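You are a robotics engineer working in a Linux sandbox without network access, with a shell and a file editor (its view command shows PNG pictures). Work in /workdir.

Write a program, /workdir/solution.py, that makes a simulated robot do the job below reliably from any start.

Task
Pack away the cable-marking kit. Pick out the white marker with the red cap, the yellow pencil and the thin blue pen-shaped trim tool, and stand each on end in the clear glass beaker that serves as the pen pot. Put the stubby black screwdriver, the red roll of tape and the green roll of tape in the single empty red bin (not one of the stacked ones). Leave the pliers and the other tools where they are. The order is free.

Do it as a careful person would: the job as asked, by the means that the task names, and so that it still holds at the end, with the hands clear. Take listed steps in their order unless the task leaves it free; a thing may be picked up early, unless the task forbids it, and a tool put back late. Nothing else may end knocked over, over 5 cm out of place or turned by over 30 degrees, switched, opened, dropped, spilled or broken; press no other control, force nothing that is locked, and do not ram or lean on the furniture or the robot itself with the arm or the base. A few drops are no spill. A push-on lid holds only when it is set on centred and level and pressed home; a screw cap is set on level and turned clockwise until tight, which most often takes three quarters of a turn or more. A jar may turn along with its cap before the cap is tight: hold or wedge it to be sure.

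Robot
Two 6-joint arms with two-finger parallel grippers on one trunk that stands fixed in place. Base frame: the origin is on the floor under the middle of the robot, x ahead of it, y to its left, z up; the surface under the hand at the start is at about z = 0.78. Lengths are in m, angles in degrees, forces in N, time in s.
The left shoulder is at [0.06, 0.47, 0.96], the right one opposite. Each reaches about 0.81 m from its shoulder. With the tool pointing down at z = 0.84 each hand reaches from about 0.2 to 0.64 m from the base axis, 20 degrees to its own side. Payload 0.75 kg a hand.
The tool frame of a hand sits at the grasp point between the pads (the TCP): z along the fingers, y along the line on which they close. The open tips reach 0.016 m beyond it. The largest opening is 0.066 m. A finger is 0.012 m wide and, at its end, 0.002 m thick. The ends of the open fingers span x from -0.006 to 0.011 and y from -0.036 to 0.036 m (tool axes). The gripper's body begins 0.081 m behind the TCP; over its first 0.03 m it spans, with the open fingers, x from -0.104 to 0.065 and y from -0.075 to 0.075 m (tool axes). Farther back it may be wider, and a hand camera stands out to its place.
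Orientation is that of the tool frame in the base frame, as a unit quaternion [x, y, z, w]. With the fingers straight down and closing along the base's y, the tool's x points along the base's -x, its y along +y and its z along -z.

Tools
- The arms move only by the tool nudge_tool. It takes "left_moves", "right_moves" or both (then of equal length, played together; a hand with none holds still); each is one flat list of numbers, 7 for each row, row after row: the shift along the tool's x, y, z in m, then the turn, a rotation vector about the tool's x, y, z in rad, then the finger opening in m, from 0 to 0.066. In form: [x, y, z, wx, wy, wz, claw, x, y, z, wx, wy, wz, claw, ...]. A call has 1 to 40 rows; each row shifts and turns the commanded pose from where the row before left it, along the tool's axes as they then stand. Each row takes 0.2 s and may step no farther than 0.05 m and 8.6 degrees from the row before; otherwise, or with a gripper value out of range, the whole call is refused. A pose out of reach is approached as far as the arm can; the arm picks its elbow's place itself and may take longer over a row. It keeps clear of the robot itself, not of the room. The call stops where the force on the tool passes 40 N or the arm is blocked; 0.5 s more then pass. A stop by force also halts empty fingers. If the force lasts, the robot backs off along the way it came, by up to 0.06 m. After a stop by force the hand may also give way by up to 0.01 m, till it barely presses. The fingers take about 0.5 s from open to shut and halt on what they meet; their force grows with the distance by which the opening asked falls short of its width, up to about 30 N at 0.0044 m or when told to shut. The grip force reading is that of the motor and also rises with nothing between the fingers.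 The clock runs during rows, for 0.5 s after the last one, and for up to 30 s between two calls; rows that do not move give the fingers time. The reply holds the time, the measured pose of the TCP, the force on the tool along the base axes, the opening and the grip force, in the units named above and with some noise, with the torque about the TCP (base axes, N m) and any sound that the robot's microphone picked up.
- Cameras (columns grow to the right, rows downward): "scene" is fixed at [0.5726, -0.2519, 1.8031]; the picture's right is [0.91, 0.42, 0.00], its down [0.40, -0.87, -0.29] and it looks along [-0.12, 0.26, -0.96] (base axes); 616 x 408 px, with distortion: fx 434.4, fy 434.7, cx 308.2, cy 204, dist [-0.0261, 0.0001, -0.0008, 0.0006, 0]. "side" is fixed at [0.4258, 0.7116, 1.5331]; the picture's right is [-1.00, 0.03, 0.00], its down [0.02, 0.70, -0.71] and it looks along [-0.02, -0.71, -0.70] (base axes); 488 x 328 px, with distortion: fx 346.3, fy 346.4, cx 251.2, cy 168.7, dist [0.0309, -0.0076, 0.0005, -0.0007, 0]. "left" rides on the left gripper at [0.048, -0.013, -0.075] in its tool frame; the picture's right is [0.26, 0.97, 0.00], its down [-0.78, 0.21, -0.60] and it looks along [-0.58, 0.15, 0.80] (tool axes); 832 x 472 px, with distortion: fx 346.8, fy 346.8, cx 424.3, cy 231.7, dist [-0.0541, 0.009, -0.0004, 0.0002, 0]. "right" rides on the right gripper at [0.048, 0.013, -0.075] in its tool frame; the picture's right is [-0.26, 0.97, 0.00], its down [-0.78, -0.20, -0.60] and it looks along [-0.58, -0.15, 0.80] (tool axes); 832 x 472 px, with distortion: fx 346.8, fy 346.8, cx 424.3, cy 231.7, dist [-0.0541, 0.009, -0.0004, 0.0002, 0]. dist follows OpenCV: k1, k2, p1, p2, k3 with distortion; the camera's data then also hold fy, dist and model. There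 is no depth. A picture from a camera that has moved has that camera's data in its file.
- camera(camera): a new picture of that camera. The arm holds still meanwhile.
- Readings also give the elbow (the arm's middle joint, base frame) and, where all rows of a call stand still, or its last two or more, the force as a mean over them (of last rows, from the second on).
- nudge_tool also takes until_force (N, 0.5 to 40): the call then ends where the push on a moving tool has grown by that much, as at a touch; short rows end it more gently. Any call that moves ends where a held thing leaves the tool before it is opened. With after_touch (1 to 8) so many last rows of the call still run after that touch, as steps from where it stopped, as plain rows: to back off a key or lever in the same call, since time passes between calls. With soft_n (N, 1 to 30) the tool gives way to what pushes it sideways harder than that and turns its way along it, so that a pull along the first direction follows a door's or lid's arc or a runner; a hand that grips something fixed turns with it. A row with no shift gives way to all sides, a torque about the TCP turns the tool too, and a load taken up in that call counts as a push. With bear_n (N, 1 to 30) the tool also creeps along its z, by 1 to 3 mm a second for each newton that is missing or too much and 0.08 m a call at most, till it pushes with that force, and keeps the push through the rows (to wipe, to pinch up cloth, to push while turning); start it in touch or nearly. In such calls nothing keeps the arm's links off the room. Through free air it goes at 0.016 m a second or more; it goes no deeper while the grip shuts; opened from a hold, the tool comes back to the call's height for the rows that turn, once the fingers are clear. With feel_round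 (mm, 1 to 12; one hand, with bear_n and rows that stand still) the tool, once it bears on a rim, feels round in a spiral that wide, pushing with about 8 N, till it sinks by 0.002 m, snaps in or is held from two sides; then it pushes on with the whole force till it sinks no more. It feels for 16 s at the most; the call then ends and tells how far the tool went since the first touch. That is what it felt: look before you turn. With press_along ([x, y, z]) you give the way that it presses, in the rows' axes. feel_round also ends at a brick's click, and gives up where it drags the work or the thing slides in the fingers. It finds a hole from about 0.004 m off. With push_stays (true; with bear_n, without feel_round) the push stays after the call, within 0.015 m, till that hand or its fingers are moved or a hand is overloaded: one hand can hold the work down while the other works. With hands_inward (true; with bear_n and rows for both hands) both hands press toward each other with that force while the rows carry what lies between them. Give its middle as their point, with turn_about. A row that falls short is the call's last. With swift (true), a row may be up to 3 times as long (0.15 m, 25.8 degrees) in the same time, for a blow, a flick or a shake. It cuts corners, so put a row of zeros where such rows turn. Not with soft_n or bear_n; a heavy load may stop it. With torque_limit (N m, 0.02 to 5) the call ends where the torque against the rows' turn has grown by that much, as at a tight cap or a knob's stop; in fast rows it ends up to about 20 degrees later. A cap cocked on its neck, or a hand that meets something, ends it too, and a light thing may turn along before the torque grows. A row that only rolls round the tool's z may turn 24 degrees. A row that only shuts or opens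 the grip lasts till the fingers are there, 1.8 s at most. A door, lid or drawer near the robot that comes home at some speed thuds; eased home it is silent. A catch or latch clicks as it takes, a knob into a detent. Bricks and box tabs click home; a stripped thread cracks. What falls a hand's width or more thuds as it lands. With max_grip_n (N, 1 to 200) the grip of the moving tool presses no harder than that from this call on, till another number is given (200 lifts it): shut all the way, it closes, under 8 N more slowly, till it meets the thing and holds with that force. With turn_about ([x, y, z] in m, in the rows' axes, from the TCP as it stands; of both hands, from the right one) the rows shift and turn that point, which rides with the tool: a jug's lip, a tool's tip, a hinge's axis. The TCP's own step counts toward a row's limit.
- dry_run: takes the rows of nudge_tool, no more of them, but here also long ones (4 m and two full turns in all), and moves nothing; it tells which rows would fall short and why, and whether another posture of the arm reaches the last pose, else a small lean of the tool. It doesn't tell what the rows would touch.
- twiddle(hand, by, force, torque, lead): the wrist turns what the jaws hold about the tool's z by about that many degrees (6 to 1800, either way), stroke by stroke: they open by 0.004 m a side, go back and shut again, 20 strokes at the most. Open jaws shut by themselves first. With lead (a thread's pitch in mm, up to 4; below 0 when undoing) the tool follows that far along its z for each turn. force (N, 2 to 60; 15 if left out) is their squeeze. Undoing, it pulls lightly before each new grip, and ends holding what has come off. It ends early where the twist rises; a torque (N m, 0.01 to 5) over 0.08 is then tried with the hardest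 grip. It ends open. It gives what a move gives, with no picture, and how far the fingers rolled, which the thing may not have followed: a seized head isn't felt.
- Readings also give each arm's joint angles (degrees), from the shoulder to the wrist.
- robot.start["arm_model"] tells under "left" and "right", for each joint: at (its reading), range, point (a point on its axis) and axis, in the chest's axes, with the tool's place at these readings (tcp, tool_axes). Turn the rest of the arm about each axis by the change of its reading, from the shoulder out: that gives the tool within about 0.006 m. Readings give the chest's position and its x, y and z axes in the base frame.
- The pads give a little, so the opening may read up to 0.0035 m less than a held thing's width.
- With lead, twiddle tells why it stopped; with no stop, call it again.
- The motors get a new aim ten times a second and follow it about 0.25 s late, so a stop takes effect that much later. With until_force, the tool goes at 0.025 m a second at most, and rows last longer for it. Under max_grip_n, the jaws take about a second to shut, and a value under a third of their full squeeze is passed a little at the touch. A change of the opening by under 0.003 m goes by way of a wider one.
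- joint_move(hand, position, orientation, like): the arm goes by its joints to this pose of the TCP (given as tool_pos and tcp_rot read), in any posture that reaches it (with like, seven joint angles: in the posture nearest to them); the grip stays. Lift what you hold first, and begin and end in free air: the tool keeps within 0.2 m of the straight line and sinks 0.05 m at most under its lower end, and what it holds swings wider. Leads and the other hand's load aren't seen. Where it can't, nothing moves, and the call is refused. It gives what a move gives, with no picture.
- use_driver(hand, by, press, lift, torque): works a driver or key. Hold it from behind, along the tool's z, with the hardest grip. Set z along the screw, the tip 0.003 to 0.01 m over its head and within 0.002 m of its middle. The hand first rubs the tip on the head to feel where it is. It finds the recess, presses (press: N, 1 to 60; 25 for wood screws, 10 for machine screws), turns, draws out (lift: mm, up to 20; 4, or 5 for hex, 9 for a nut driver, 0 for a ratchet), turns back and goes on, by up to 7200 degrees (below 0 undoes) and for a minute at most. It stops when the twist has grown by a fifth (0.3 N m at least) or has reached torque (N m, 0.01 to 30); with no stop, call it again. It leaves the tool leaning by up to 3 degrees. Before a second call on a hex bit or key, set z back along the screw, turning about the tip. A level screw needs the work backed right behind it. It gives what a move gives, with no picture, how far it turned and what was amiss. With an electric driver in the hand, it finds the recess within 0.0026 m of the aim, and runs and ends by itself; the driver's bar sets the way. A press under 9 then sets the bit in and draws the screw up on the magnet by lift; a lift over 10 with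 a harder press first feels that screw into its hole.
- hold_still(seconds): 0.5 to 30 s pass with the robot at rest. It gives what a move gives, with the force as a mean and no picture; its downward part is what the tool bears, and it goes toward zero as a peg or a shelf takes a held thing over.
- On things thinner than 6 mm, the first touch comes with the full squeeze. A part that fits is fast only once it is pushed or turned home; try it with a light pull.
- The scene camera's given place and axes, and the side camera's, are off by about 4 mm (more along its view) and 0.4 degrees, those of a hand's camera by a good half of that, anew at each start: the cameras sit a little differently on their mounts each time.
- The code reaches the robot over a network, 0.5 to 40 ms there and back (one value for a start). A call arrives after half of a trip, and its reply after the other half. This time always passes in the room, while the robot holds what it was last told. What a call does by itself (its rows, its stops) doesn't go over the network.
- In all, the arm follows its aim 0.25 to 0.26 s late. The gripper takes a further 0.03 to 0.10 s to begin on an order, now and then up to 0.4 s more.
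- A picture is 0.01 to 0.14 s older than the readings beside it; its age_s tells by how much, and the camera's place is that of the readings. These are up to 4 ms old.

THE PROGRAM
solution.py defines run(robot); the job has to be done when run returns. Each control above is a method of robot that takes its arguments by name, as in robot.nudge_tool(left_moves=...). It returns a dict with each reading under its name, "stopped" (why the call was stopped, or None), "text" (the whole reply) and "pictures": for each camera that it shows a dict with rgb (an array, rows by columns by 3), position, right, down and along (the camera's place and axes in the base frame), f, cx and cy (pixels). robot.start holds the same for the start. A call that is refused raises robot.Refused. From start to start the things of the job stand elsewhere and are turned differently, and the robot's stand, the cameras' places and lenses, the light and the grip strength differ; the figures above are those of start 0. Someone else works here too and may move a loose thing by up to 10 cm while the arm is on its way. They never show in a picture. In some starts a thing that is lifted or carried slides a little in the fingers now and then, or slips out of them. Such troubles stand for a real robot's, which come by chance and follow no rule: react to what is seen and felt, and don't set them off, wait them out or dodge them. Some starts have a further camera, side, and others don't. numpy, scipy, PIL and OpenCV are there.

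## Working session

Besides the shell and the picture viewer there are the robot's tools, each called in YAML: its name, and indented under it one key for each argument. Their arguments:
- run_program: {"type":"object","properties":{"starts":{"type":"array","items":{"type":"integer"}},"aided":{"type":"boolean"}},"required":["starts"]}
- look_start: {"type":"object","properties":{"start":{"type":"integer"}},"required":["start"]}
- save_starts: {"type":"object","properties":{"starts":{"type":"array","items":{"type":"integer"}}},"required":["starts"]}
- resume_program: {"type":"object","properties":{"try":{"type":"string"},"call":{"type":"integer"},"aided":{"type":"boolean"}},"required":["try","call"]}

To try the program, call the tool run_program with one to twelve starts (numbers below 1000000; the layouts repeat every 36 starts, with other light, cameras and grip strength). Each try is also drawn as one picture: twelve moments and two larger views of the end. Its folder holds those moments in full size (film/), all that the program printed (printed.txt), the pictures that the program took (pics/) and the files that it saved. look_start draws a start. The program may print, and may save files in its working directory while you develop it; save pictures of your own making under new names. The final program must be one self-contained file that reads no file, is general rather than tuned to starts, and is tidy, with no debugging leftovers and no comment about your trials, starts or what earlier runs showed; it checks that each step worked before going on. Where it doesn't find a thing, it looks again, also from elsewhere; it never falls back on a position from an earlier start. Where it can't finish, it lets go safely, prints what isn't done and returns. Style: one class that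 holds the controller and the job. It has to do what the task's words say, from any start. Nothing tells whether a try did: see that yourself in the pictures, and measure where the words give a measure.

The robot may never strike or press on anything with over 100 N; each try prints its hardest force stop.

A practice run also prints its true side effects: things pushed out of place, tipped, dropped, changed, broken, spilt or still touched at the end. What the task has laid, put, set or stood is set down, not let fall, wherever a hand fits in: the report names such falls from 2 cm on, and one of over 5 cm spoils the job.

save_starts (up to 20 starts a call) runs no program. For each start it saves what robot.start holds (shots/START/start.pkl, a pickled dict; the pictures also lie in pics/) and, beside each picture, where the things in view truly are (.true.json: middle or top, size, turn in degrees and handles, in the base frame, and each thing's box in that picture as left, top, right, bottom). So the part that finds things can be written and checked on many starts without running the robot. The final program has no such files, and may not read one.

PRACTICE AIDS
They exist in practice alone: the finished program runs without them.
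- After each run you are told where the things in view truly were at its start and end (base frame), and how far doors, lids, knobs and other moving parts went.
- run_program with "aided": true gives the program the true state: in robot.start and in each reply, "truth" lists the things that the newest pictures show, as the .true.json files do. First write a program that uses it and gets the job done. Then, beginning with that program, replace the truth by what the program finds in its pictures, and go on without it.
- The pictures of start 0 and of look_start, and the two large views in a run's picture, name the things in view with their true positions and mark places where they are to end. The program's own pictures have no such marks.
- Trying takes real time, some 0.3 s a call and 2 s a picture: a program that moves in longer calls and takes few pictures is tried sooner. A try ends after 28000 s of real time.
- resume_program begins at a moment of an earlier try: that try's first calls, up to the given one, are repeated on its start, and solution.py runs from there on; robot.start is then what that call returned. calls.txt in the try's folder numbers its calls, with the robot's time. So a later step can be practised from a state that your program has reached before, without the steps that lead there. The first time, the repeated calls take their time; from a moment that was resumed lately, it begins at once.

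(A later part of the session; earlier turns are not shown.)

View /workdir/view/a.png

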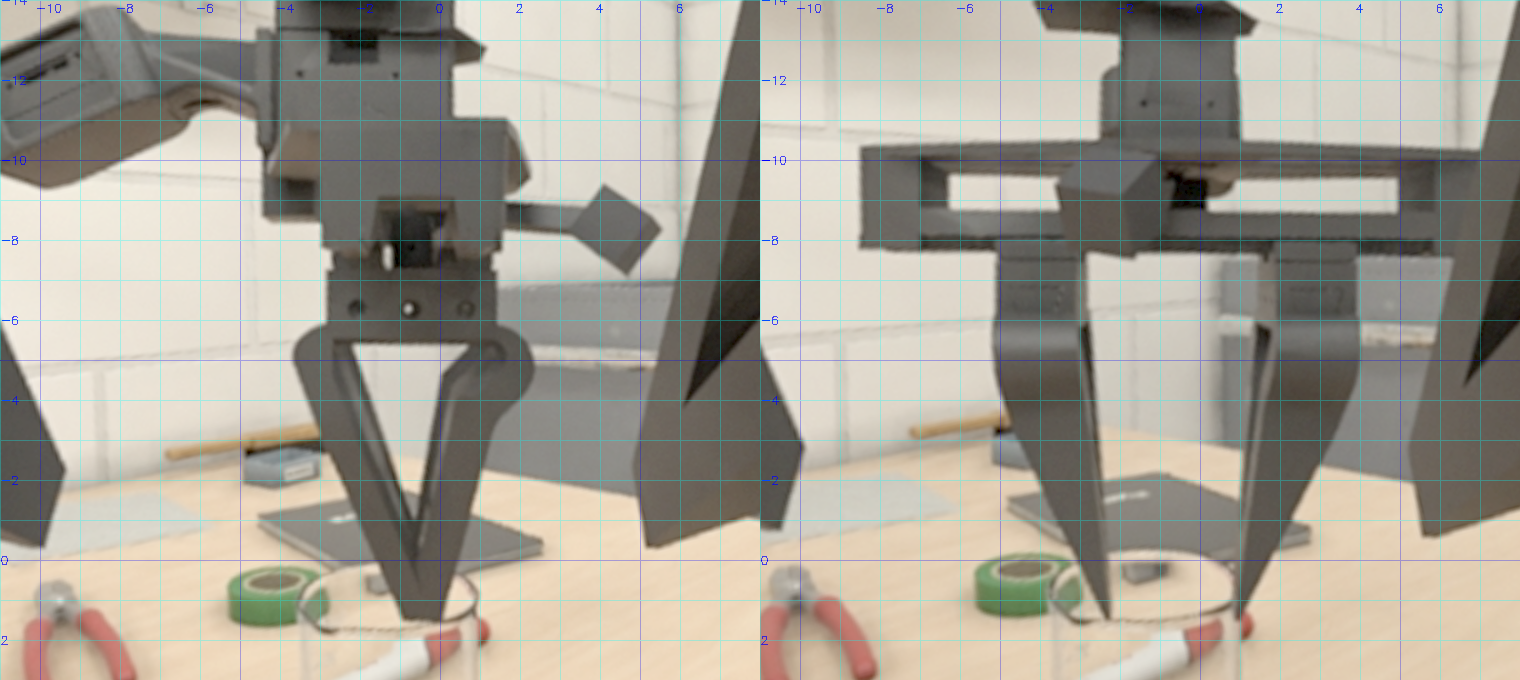

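View /workdir/view/b.png

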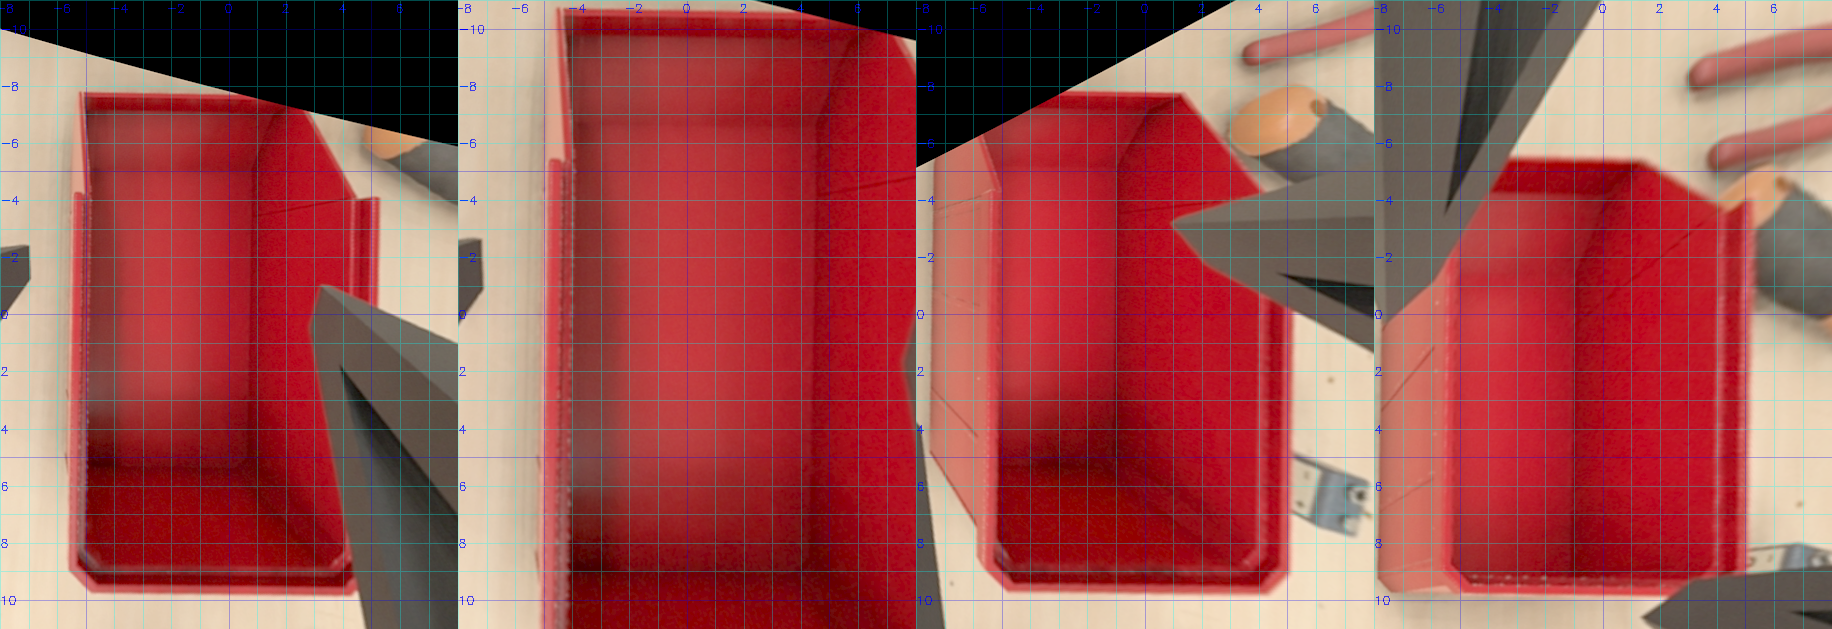

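```bash
cd /workdir; ls; ls dev runs; cat dev/ik.py; cat dev/cam.py; cat dev/reg.py; cat dev/mont.py
```

```text
dev
pics
runs
shots
solution.py
start0
view
dev:
cam.py
fake.py
fitbox.py
ik.py
kin.py
mont.py
reg.py
t1.py
t2.py
t3.py
t4.py
t5.py
t6.py
t7.py

runs:
003_start0
004_start1
004_start21
004_start8
005_start8
006_start8
import numpy as np, pickle, time
from scipy.spatial.transform import Rotation as Rot
def Rz(a): c,s=np.cos(a),np.sin(a); return np.array([[c,-s,0],[s,c,0],[0,0,1.]])
def Ry(a): c,s=np.cos(a),np.sin(a); return np.array([[c,0,s],[0,1,0],[-s,0,c]])
DOWN=np.diag([-1.,1,-1]);rad=np.radians
UP=np.array([0.0596,0,0.3]);LU=np.linalg.norm(UP);AU=np.arctan2(UP[0],UP[2]);LF=0.3;LH=0.1997
SG={'left':-1,'right':1}
def SH(s): return np.array([0.06,-0.47*SG[s],0.96])
def fk(s,q,full=False):
    g=SG[s];R0=Rz(g*q[0]);e=SH(s)+R0@Ry(q[1])@UP;R2=R0@Ry(q[1]+q[2]);w=e+R2[:,2]*LF
    R3=R2@Rz(g*q[3]);R=R3@Ry(q[4])@Rz(g*q[5])
    if full: return w+R[:,2]*LH,R,np.array([SH(s),SH(s),e,w,w,w]),np.array([g*R0[:,2],R0[:,1],R0[:,1],g*R2[:,2],R3[:,1],g*R[:,2]])
    return w+R[:,2]*LH,R
def wrap(a): return (a+np.pi)%(2*np.pi)-np.pi
def ik(s,p,R,near=None):
    g=SG[s];w=p-R[:,2]*LH-SH(s);a=np.arctan2(w[1],w[0]);r=np.hypot(*w[:2]);d=np.linalg.norm(w)
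    c=(d*d-LU*LU-LF*LF)/(2*LU*LF)
    if abs(c)>1:return None
    b=np.arccos(c);q1=np.arctan2(r,w[2])-np.arctan2(LF*np.sin(b),LU+LF*np.cos(b))-AU;q2=b+AU
    M=(Rz(a)@Ry(q1+q2)).T@R
    q4=np.arccos(np.clip(M[2,2],-1,1));q3=np.arctan2(M[1,2],M[0,2]);q5=np.arctan2(M[2,1],-M[2,0])
    S=[np.array([g*a,q1,q2,g*q3,q4,g*q5]),np.array([g*a,q1,q2,g*wrap(q3+np.pi),-q4,g*wrap(q5+np.pi)])]
    if near is None: return S[0] if abs(q3)<np.pi/2 else S[1]
    return min(S,key=lambda q:abs(q-near).sum())
def q_of(rep,side): return np.radians(np.array(rep[side+'_joint angles'])[[0,1,3,4,5,6]])
import numpy as np,cv2
from scipy.spatial.transform import Rotation as Rot
def proj(P,c,pos=None,Rc=None):
    if pos is None: pos=c['position'];Rc=np.array([c['right'],c['down'],c['along']])
    X=(P-pos)@Rc.T;z=np.maximum(X[...,2],1e-3);x=X[...,0]/z;y=X[...,1]/z;k1,k2,p1,p2,k3=c['dist'];r2=np.minimum(x*x+y*y,4);f=1+k1*r2+k2*r2*r2
    return np.stack([c['f']*(x*f+2*p1*x*y+p2*(r2+2*x*x))+c['cx'],c['fy']*(y*f+p1*(r2+2*y*y)+2*p2*x*y)+c['cy']],-1)
def ortho(c,x0,x1,y0,y1,res,z=0.78,pos=None,Rc=None,img=None):
    X,Y=np.meshgrid(np.arange(x0,x1,res),np.arange(y0,y1,res),indexing='ij')
    u=proj(np.stack([X,Y,np.full_like(X,z)],-1),c,pos,Rc).astype(np.float32)
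    return cv2.remap(c['rgb'] if img is None else img,u[...,0],u[...,1],cv2.INTER_CUBIC)
import numpy as np,cv2
from scipy.spatial.transform import Rotation as Rot
from cam import proj
Z=0.78
RES=0.0015;X0,X1,Y0,Y1=0.2,0.92,-0.62,0.62
GX,GY=np.meshgrid(np.arange(X0,X1,RES),np.arange(Y0,Y1,RES),indexing='ij')
GP=np.stack([GX,GY,np.full_like(GX,Z)],-1).astype(np.float32)
def blur(a,s): return cv2.GaussianBlur(a,(0,0),s)
def woodmask(rgb):
    f=blur(rgb.astype(np.float32),0.8)+3
    L=np.log(f);a=L[...,0]-L[...,1];b=L[...,1]-L[...,2];l=L[...,1]
    c=(a>0.0)&(a<0.36)&(b>0.06)&(b<0.42)&(l>np.log(110))
    a0,b0,l0=np.median(a[c]),np.median(b[c]),np.median(l[c])
    m=(abs(a-a0)<0.13)&(abs(b-b0)<0.11)&(l>l0-0.45)
    g=np.hypot(cv2.Sobel(l,-1,1,0),cv2.Sobel(l,-1,0,1))/8
    m&=g<0.025
    return cv2.erode(m.astype(np.uint8),np.ones((3,3),np.uint8)).astype(np.float32),np.log(rgb[...,1:].astype(np.float32)+3).mean(2)
def band(L,m,s1,s2):
    d=blur(L*m,s1)/(blur(m,s1)+1e-4)-blur(L*m,s2)/(blur(m,s2)+1e-4)
    e=np.sqrt(blur(d*d*m,10)/(blur(m,10)+1e-4)+0.002**2)
    return np.clip(d/e,-2.5,2.5)*m
def warp(c,pos,Rc,m,L,P,maxd=9):
    u=proj(P,c,pos.astype(np.float32),Rc.astype(np.float32)).astype(np.float32)
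    X=(P-pos.astype(np.float32))
    ok=((X@Rc[2].astype(np.float32))>0.02)&(np.linalg.norm(X,axis=-1)<maxd)
    return (cv2.remap(m,u[...,0],u[...,1],cv2.INTER_LINEAR)>0.9)*ok.astype(np.float32),cv2.remap(L,u[...,0],u[...,1],cv2.INTER_LINEAR,borderMode=cv2.BORDER_REPLICATE)
class Ref:
    def __init__(s,c,pos=None,Rc=None):
        if pos is None: pos=c['position'];Rc=np.array([c['right'],c['down'],c['along']])
        m,L=woodmask(c['rgb']);s.m,s.L=warp(c,pos,Rc,m,L,GP)
        s.D={k:band(s.L,s.m,*k) for k in((2,8),(1.2,5))}
    def align(s,c,pivot,x0=np.zeros(6),search=True,show=None):
        m,L=woodmask(c['rgb']);L=blur(L*m,1.0)/(blur(m,1.0)+1e-4)
        p0=c['position'];Rc0=np.array([c['right'],c['down'],c['along']]);h=p0[2]-Z
        def pose(x):
            R=Rot.from_rotvec(x[3:]).as_matrix();return R@(p0-pivot)+pivot+x[:3],Rc0@R.T
        maxd=h*1.9
        mm,_=warp(c,*pose(x0),m,L,GP[::4,::4],maxd);ii,jj=np.nonzero(mm)
        if len(ii)<20: return None
        sl=np.s_[max(ii.min()*4-20,0):ii.max()*4+20,max(jj.min()*4-20,0):jj.max()*4+20];P=GP[sl]
        def gn(x,k,n):
            D=s.D[k][sl];mr=s.m[sl]
            for it in range(n):
                pos,Rc=pose(x);mm,LL=warp(c,pos,Rc,m,L,P,maxd);H=band(LL,mm,*k)
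                w=cv2.erode(mm*mr,np.ones((3,3),np.uint8))>0
                A=(D+H)/2;gx=cv2.Sobel(A,-1,0,1)[w]/8/RES;gy=cv2.Sobel(A,-1,1,0)[w]/8/RES
                Q=P[w].astype(float);ray=Q-pos
                g=np.c_[gx,gy,-(gx*ray[:,0]+gy*ray[:,1])/ray[:,2]]
                J=np.c_[g,np.cross(Q-pivot-x[:3],g)];r=(H-D)[w]
                wt=1/(1+(r/1.0)**2);HH=J.T@(J*wt[:,None])/30
                W=np.diag([1/.012**2]*3+[1/.1**2]*3)
                dx=np.linalg.solve(HH+W,J.T@(r*wt)/30-W@x)*1.5
                x=np.r_[x[:3]+dx[:3],(Rot.from_rotvec(dx[3:])*Rot.from_rotvec(x[3:])).as_rotvec()]
                if abs(dx[:3]).max()<1e-4 and abs(dx[3:]).max()<5e-4:break
            return x,np.corrcoef(H[w],D[w])[0,1],w.sum(),np.sqrt(np.diag(np.linalg.inv(HH+W))),H,D
        cands=[x0]
        if search:
            cands=[]
            k=(2,8);D=s.D[k][sl];pad=36;Dp=cv2.copyMakeBorder(D,pad,pad,pad,pad,0)
            for yaw in np.radians([-6,-3,0,3,6]):
              for tx,ty in np.radians([(0,0),(4,0),(-4,0),(0,4),(0,-4)]):
                x=x0+np.r_[0,0,0,tx,ty,yaw];mm,LL=warp(c,*pose(x),m,L,P,maxd);H=band(LL,mm,*k)
                cc=cv2.matchTemplate(Dp,H,cv2.TM_CCORR)/mm.sum();i,j=np.unravel_index(cc.argmax(),cc.shape)
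                cands.append((cc.max(),x+np.r_[(i-pad)*RES,(j-pad)*RES,0,0,0,0]))
            cands=[x for _,x in sorted(cands,key=lambda a:-a[0])[:3]]
        best=max((gn(x,(2,8),15) for x in cands),key=lambda a:a[1])
        best=gn(best[0],(1.2,5),15)
        if show is not None: show+= [np.repeat(np.clip(128+a*50,0,255).astype(np.uint8)[...,None],3,2) for a in best[4:]]
        return best[:4]+pose(best[0])
import pickle,sys,numpy as np,cv2
def mont(ims,cols,name,scale=1):
    h=max(i.shape[0] for i in ims);w=max(i.shape[1] for i in ims)
    rows=(len(ims)+cols-1)//cols
    M=np.zeros((rows*h,cols*w,3),np.uint8)
    for k,i in enumerate(ims):
        r,c=divmod(k,cols);M[r*h:r*h+i.shape[0],c*w:c*w+i.shape[1]]=i
    if scale!=1:M=cv2.resize(M,None,fx=scale,fy=scale,interpolation=cv2.INTER_AREA if scale<1 else cv2.INTER_CUBIC)
    cv2.imwrite(name,M[:,:,::-1])
if __name__=='__main__':
    cam=sys.argv[1];a,b=int(sys.argv[2]),int(sys.argv[3])
    ims=[]
    for s in range(a,b):
        d=pickle.load(open(f'shots/{s}/start.pkl','rb'))
        if cam not in d['pictures']: continue
        im=d['pictures'][cam]['rgb'].copy()
        cv2.putText(im,str(s),(5,25),0,0.8,(255,255,0),2)
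        ims.append(im)
    mont(ims,3,f'view/m_{cam}_{a}.png',float(sys.argv[4]) if len(sys.argv)>4 else 1)
```

```bash
cd /workdir; cat solution.py; cat dev/t4.py; cat dev/t3.py; cat dev/fake.py
```

```text
import numpy as np, pickle, time
from scipy.spatial.transform import Rotation as Rot
def Rz(a): c,s=np.cos(a),np.sin(a); return np.array([[c,-s,0],[s,c,0],[0,0,1.]])
def Ry(a): c,s=np.cos(a),np.sin(a); return np.array([[c,0,s],[0,1,0],[-s,0,c]])
DOWN=np.diag([-1.,1,-1]);rad=np.radians
UP=np.array([0.0596,0,0.3]);LU=np.linalg.norm(UP);AU=np.arctan2(UP[0],UP[2]);LF=0.3;LH=0.1997
SG={'left':-1,'right':1}
def SH(s): return np.array([0.06,-0.47*SG[s],0.96])
def fk(s,q,full=False):
    g=SG[s];R0=Rz(g*q[0]);e=SH(s)+R0@Ry(q[1])@UP;R2=R0@Ry(q[1]+q[2]);w=e+R2[:,2]*LF
    R3=R2@Rz(g*q[3]);R=R3@Ry(q[4])@Rz(g*q[5])
    if full: return w+R[:,2]*LH,R,np.array([SH(s),SH(s),e,w,w,w]),np.array([g*R0[:,2],R0[:,1],R0[:,1],g*R2[:,2],R3[:,1],g*R[:,2]])
    return w+R[:,2]*LH,R
def wrap(a): return (a+np.pi)%(2*np.pi)-np.pi
def ik(s,p,R,near=None):
    g=SG[s];w=p-R[:,2]*LH-SH(s);a=np.arctan2(w[1],w[0]);r=np.hypot(*w[:2]);d=np.linalg.norm(w)
    c=(d*d-LU*LU-LF*LF)/(2*LU*LF)
    if abs(c)>1:return None
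    b=np.arccos(c);q1=np.arctan2(r,w[2])-np.arctan2(LF*np.sin(b),LU+LF*np.cos(b))-AU;q2=b+AU
    M=(Rz(a)@Ry(q1+q2)).T@R
    q4=np.arccos(np.clip(M[2,2],-1,1));q3=np.arctan2(M[1,2],M[0,2]);q5=np.arctan2(M[2,1],-M[2,0])
    S=[np.array([g*a,q1,q2,g*q3,q4,g*q5]),np.array([g*a,q1,q2,g*wrap(q3+np.pi),-q4,g*wrap(q5+np.pi)])]
    if near is None: return S[0] if abs(q3)<np.pi/2 else S[1]
    return min(S,key=lambda q:abs(q-near).sum())
def q_of(rep,side): return np.radians(np.array(rep[side+'_joint angles'])[[0,1,3,4,5,6]])
def run(robot):
    log=[('start',robot.start,None)]
    S=('left','right');Q={};G={}
    def go(s,qs,g=0.066,still=1):
        rows=[];p0,R0=fk(s,Q[s])
        for q in qs:
            n=int(max(1,np.ceil(max(abs(q-Q[s])/np.array([.06,.06,.07,.12,.1,.12])))))
            while 1:
                rr=[];pa,Ra=p0,R0
                for i in range(1,n+1):
                    p,R=fk(s,Q[s]+(q-Q[s])*i/n);rr.append([*(Ra.T@(p-pa)),*Rot.from_matrix(Ra.T@R).as_rotvec(),g]);pa,Ra=p,R
                a=np.array(rr)
                if np.linalg.norm(a[:,:3],axis=1).max()<.045 and np.linalg.norm(a[:,3:6],axis=1).max()<.145:break
                n+=1
            rows+=rr;Q[s]=q;p0,R0=pa,Ra
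        rows+=[[0,0,0,0,0,0,g]]*still
        for i in range(0,len(rows),40):
            r=robot.nudge_tool(**{s+'_moves':[float(x) for x in np.ravel(rows[i:i+40])]})
        print(s,len(rows),r['time_s'],r['stopped'],np.degrees(Q[s]).round(1),np.degrees(q_of(r,s)-Q[s]).round(1),r[s+'_force']);log.append(('move',r,{s:fk(s,Q[s]) for s in Q}))
    def to(s,p,R,**k): go(s,[ik(s,np.array(p),R,near=Q[s])],**k)
    def cam(c):
        r=robot.camera(camera=c);log.append(('cam',r,c))
    def ori(az,tilt,roll=0): return Rz(rad(az))@Ry(-rad(tilt))@DOWN@Rz(rad(roll))
    for s in S:
        p=np.array([0.22,-0.45*SG[s],1.05]);Q[s]=ik(s,p,DOWN);q=np.degrees(Q[s])
        r=robot.joint_move(hand=s,position=list(p),orientation=[0,1,0,0],like=[q[0],q[1],0,*q[2:]]);print(r['time_s'],r['stopped'])
    log.append(('move',r,{s:fk(s,Q[s]) for s in Q}))
    cam('scene')
    # bin (0.59,-0.043) yaw 3
    for p,R in [([.52,-.12,.97],ori(45,10,0)),([.58,-.1,.93],ori(45,25,-45)),([.52,-.05,.96],ori(45,25,90)),([.55,-.04,.94],ori(45,35,135)),([.43,-.19,.88],ori(45,0,0)),([.43,-.19,.88],ori(45,0,-90)),([.55,-.28,.88],ori(20,0,0)),([.58,-.28,.86],ori(20,0,0))]:
        to('right',p,R);cam('right')
    to('right',[.4,-.3,1.0],ori(40,0))
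    for p,R in [([.45,.15,.98],ori(-40,0)),([.45,.15,.98],ori(-40,20,90)),([.45,.3,.9],ori(-40,0,-60))]:
        to('left',p,R);cam('left')
    to('left',[.42,.08,1.0],ori(-45,0),g=0.03)
    to('left',[.42,.08,.93],ori(-45,0),g=0.03);cam('left')
    to('right',[.32,-.04,1.0],ori(48,50));cam('right')
    to('left',[.42,.08,.93],ori(45,0),g=0.03);cam('left');cam('right')
    to('left',[.42,.08,1.03],ori(-45,0),g=0.007)
    az=np.degrees(np.arctan2(.08-.47,.42-.06))
    to('right',[.33,-.08,1.05],ori(48,35))
    to('left',[.42,.08,1.0],ori(az,75),g=0.007);cam('left');cam('right');cam('scene');cam('side')
    to('left',[.42,.08,.9],ori(az,75),g=0.007);cam('left');cam('right');cam('scene');cam('side')
    to('left',[.42,.08,1.0],ori(az,75),g=0.007)
    for t in (50,40,30,20):
        to('left',[.42,.08,1.0],ori(az,t),g=0.007)
    to('left',[.42,.08,1.0],ori(az+10,75),g=0.007)
    to('left',[.42,.08,1.0],ori(az-20,0),g=0.007)
    pickle.dump(log,open('log.pkl','wb'))
import pickle,sys
from ik import *
from scipy.optimize import least_squares
np.set_printoptions(precision=1,suppress=True,linewidth=220,floatmode='fixed')
def grav(s,q):
    p,R,P,A=fk(s,q,True)
    coms=[(P[1]+0.65*(P[2]-P[1]),0.8,2),(P[2]+0.5*(P[3]-P[2]),0.74,3),(P[3]+R[:,2]*0.1-R[:,0]*0.015,0.9,6)]
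    return np.array([sum(m*9.8*np.cross(c-P[j],[0,0,-1.])@A[j] for c,m,n in coms if j<n) for j in range(6)])
if __name__=='__main__':
  for mode in ('const','joint','joint+sag','joint+sag+const'):
   print(mode)
   for run in sys.argv[1:]:
    D=[d for d in pickle.load(open(run+'/reg.pkl','rb')) if d[3][1]>0.79]
    def res(x,raw=False):
        out=[];rr=[]
        for s,last,c,o in D:
            k=0 if s=='left' else 1;y=x[7+k*21:7+k*21+21];q=q_of(last,s)
            p0,R0=fk(s,q);dq=np.zeros(6)
            if 'joint' in mode: dq=dq+y[:6]
            if 'sag' in mode: dq[[1,2,4]]+=grav(s,q)[[1,2,4]]*y[12:15]
            p1,R1=fk(s,q+dq)
            if 'const' in mode: p1=p1+y[15:18];R1=Rot.from_rotvec(y[18:21]).as_matrix()@R1
            Rc=np.array([c['right'],c['down'],c['along']]).T
            cp=p1+R1@(R0.T@(c['position']-p0)+y[6:9]);cR=R1@Rot.from_rotvec(y[9:12]).as_matrix()@R0.T@Rc
            Rs=Rot.from_rotvec(x[3:6]).as_matrix();c0=np.array([.45,0,.78]);cp=c0+x[:3]+(1+x[6])*Rs@(cp-c0);cR=Rs@cR
            # compare at TCP
            t=Rc.T@(p0-c['position'])
            e=np.r_[(cp+cR@t)-(o[4]+o[5].T@t),Rot.from_matrix(cR@o[5]).as_rotvec()]
            rr.append(e);out+=list(e/np.r_[[.001]*3,[.004]*3])
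        if raw:return np.array(rr)
        pri=np.r_[[.007,.007,.001,.001,.001,.007,.005],np.tile(np.r_[[.07]*6,[.002]*3,[.004]*3,[.005,.005,.02],[.01]*3,[.1]*3],2)]
        return np.r_[out,x/pri]
    f=least_squares(res,np.zeros(49),x_scale=.01);e=res(f.x,True)
    print(run,'rms mm',np.sqrt((e[:,:3]**2).mean(0))*1e3,'deg',np.degrees(np.sqrt((e[:,3:]**2).mean(0))), 'scene',f.x[:3]*1e3)
    for k in(0,1):
        y=f.x[7+k*21:]
        if mode!='const':print('      off',np.degrees(y[:6]),'mount',y[6:9]*1e3,np.degrees(y[9:12]),'sag',np.degrees(y[12:15])*10,'const',y[15:18]*1e3,np.degrees(y[18:21]))
import pickle,sys,time
from reg import *
np.set_printoptions(precision=1,suppress=True,linewidth=200)
for run in sys.argv[1:]:
    L=pickle.load(open(run+'/log.pkl','rb'))
    ref=Ref([r for k,r,c in L if k=='cam' and c=='scene'][0]['pictures']['scene'])
    last=L[0][1];out=[]
    for k,r,c in L:
        if k=='move': last=r
        if k=='cam' and c in('left','right'):
            t=time.time();o=ref.align(r['pictures'][c],np.array(last[c+'_tool_pos']))
            if o:
                print(c,np.array(last[c+'_joint angles']),o[0][:3]*1000,np.degrees(o[0][3:]),'ncc %.2f'%o[1],o[2],o[3][:3]*1000,'%.1fs'%(time.time()-t))
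                p=dict(r['pictures'][c]);p.pop('rgb');out.append((c,last,p,o))
    pickle.dump(out,open(run+'/reg.pkl','wb'))
import runpy,pickle,os
d=pickle.load(open('shots/8/start.pkl','rb'))
class R:
    start=d
    def __getattr__(s,n): return lambda **k:d
f=runpy.run_path('solution.py')['run'];os.chdir('/tmp');f(R())
```

View /workdir/start0/pics/000_scene.png

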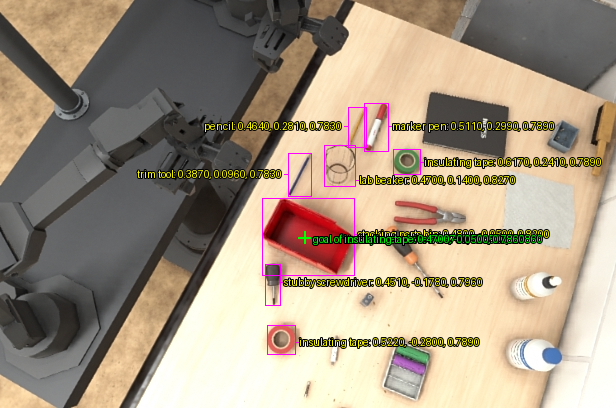

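```bash
cd /workdir; cp solution.py dev/exp_old.py; cat > solution.py <<'EOF'
import numpy as np, pickle, time
from scipy.spatial.transform import Rotation as Rot
def Rz(a): c,s=np.cos(a),np.sin(a); return np.array([[c,-s,0],[s,c,0],[0,0,1.]])
def Ry(a): c,s=np.cos(a),np.sin(a); return np.array([[c,0,s],[0,1,0],[-s,0,c]])
DOWN=np.diag([-1.,1,-1]);rad=np.radians
UP=np.array([0.0596,0,0.3]);LU=np.linalg.norm(UP);AU=np.arctan2(UP[0],UP[2]);LF=0.3;LH=0.1997
SG={'left':-1,'right':1}
def SH(s): return np.array([0.06,-0.47*SG[s],0.96])
def fk(s,q,full=False):
    g=SG[s];R0=Rz(g*q[0]);e=SH(s)+R0@Ry(q[1])@UP;R2=R0@Ry(q[1]+q[2]);w=e+R2[:,2]*LF
    R3=R2@Rz(g*q[3]);R=R3@Ry(q[4])@Rz(g*q[5])
    if full: return w+R[:,2]*LH,R,np.array([SH(s),SH(s),e,w,w,w]),np.array([g*R0[:,2],R0[:,1],R0[:,1],g*R2[:,2],R3[:,1],g*R[:,2]])
    return w+R[:,2]*LH,R
def wrap(a): return (a+np.pi)%(2*np.pi)-np.pi
def ik(s,p,R,near=None):
    g=SG[s];w=p-R[:,2]*LH-SH(s);a=np.arctan2(w[1],w[0]);r=np.hypot(*w[:2]);d=np.linalg.norm(w)
    c=(d*d-LU*LU-LF*LF)/(2*LU*LF)
    if abs(c)>1:return None
    b=np.arccos(c);q1=np.arctan2(r,w[2])-np.arctan2(LF*np.sin(b),LU+LF*np.cos(b))-AU;q2=b+AU
    M=(Rz(a)@Ry(q1+q2)).T@R
    q4=np.arccos(np.clip(M[2,2],-1,1));q3=np.arctan2(M[1,2],M[0,2]);q5=np.arctan2(M[2,1],-M[2,0])
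    S=[np.array([g*a,q1,q2,g*q3,q4,g*q5]),np.array([g*a,q1,q2,g*wrap(q3+np.pi),-q4,g*wrap(q5+np.pi)])]
    return S[0] if abs(q3)<np.pi/2 else S[1]
def q_of(rep,side): return np.radians(np.array(rep[side+'_joint angles'])[[0,1,3,4,5,6]])
def grav(s,q):
    p,R,P,A=fk(s,q,True)
    coms=[(P[1]+0.65*(P[2]-P[1]),0.8,2),(P[2]+0.5*(P[3]-P[2]),0.74,3),(P[3]+R[:,2]*0.1-R[:,0]*0.015,0.9,6)]
    return np.array([sum(m*9.8*np.cross(c-P[j],[0,0,-1.])@A[j] for c,m,n in coms if j<n) for j in range(6)])
def lag(s,q,d):
    t=grav(s,q)[1]
    return rad(np.array([0,.17*t,.25,0,.1,0])-d*np.array([.17,.75+.055*t,.45,.2,.2,.2]))
def ori(az,tilt,roll=0): return Rz(rad(az))@Ry(-rad(tilt))@DOWN@Rz(rad(roll))
def run(robot):
    log=[('start',robot.start,None)]
    S=('left','right');Q={};C={};D={s:np.zeros(6) for s in S}
    def go(T,g=0.066):
        n=int(max(np.ceil(max(abs(T[s]-Q[s])/np.array([.07,.06,.07,.12,.1,.12]))) for s in T))+2
        while 1:
            rows={};ok=True;E={}
            for s in T:
                pa,Ra=fk(s,C[s]);rr=[];d=np.where(abs(T[s]-Q[s])>.002,np.sign(T[s]-Q[s]),D[s])
                for i in range(1,n+1):
                    u=np.interp(i,[0,1,n-1,n],[0,.5,n-1.5,n-1])/(n-1)
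                    q=Q[s]+(T[s]-Q[s])*u;c=q-lag(s,q,D[s]+(d-D[s])*min(1,i/3))
                    p,R=fk(s,c);rr.append([*(Ra.T@(p-pa)),*Rot.from_matrix(Ra.T@R).as_rotvec(),g]);pa,Ra=p,R
                a=np.array(rr);rows[s]=a;E[s]=(c,d)
                ok&=np.linalg.norm(a[:,:3],axis=1).max()<.048 and np.linalg.norm(a[:,3:6],axis=1).max()<.148
            if ok:break
            n+=1
        for i in range(0,n,40):
            r=robot.nudge_tool(**{s+'_moves':[float(x) for x in rows[s][i:i+40].ravel()] for s in T})
        for s in T:
            Q[s]=T[s];C[s],D[s]=E[s]
        if r['stopped']:print(r['stopped'])
        log.append(('move',r,(dict(Q),dict(C),dict(D))))
    def cam(c):
        r=robot.camera(camera=c);log.append(('cam',r,c))
    for s in S:
        p=np.array([0.22,-0.45*SG[s],1.05]);C[s]=ik(s,p,DOWN);q=np.degrees(C[s])
        r=robot.joint_move(hand=s,position=list(p),orientation=[0,1,0,0],like=[q[0],q[1],0,*q[2:]])
        if r['stopped']:print(r['stopped'])
    for s in S:Q[s]=q_of(r,s)
    log.append(('move',r,(dict(Q),dict(C),dict(D))))
    cam('scene')
    if 'side' in robot.start['pictures']:cam('side')
    for (x,y,z),az,t,ro in [((.36,.26,1.0),-35,0,0),((.42,.2,1.0),-35,20,80),((.5,.22,1.0),-10,30,150)]:
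        go({s:ik(s,np.array([x,-y*SG[s],z]),ori(-az*SG[s],t,-ro*SG[s])) for s in S})
        for s in S:cam(s)
    for k,r,c in log:
        for p in r.get('pictures',{}).values():
            if k=='start':p.pop('rgb')
    pickle.dump(log,open('log.pkl','wb'))
EOF
python3 - <<'EOF'
import runpy,numpy as np
m=runpy.run_path('solution.py')
for (x,y,z),az,t,ro in [((.36,.26,1.0),-35,0,0),((.42,.2,1.0),-35,20,80),((.5,.22,1.0),-10,30,150)]:
    print(np.degrees(m['ik']('left',np.array([x,y,z]),m['ori'](az,t,ro))).round())
EOF
python3 dev/fake.py
```

```text
[35.  2. 99. -0. 79. -0.]
[ 37.   6.  97.  -1.  58. -77.]
[  34.   12.   91.  -16.   50. -119.]
Still running in the background as job /tmp/bash_jobs.1000/4167c87fe81d (pid 1867).
```

```bash
kill -- -$(cat /tmp/bash_jobs.1000/4167c87fe81d/pid); cd /workdir; sed -i 's/            if ok:break/            if ok or n>200:break/' solution.py; timeout 60 python3 dev/fake.py | tail -3
```

```text
(no output)
```

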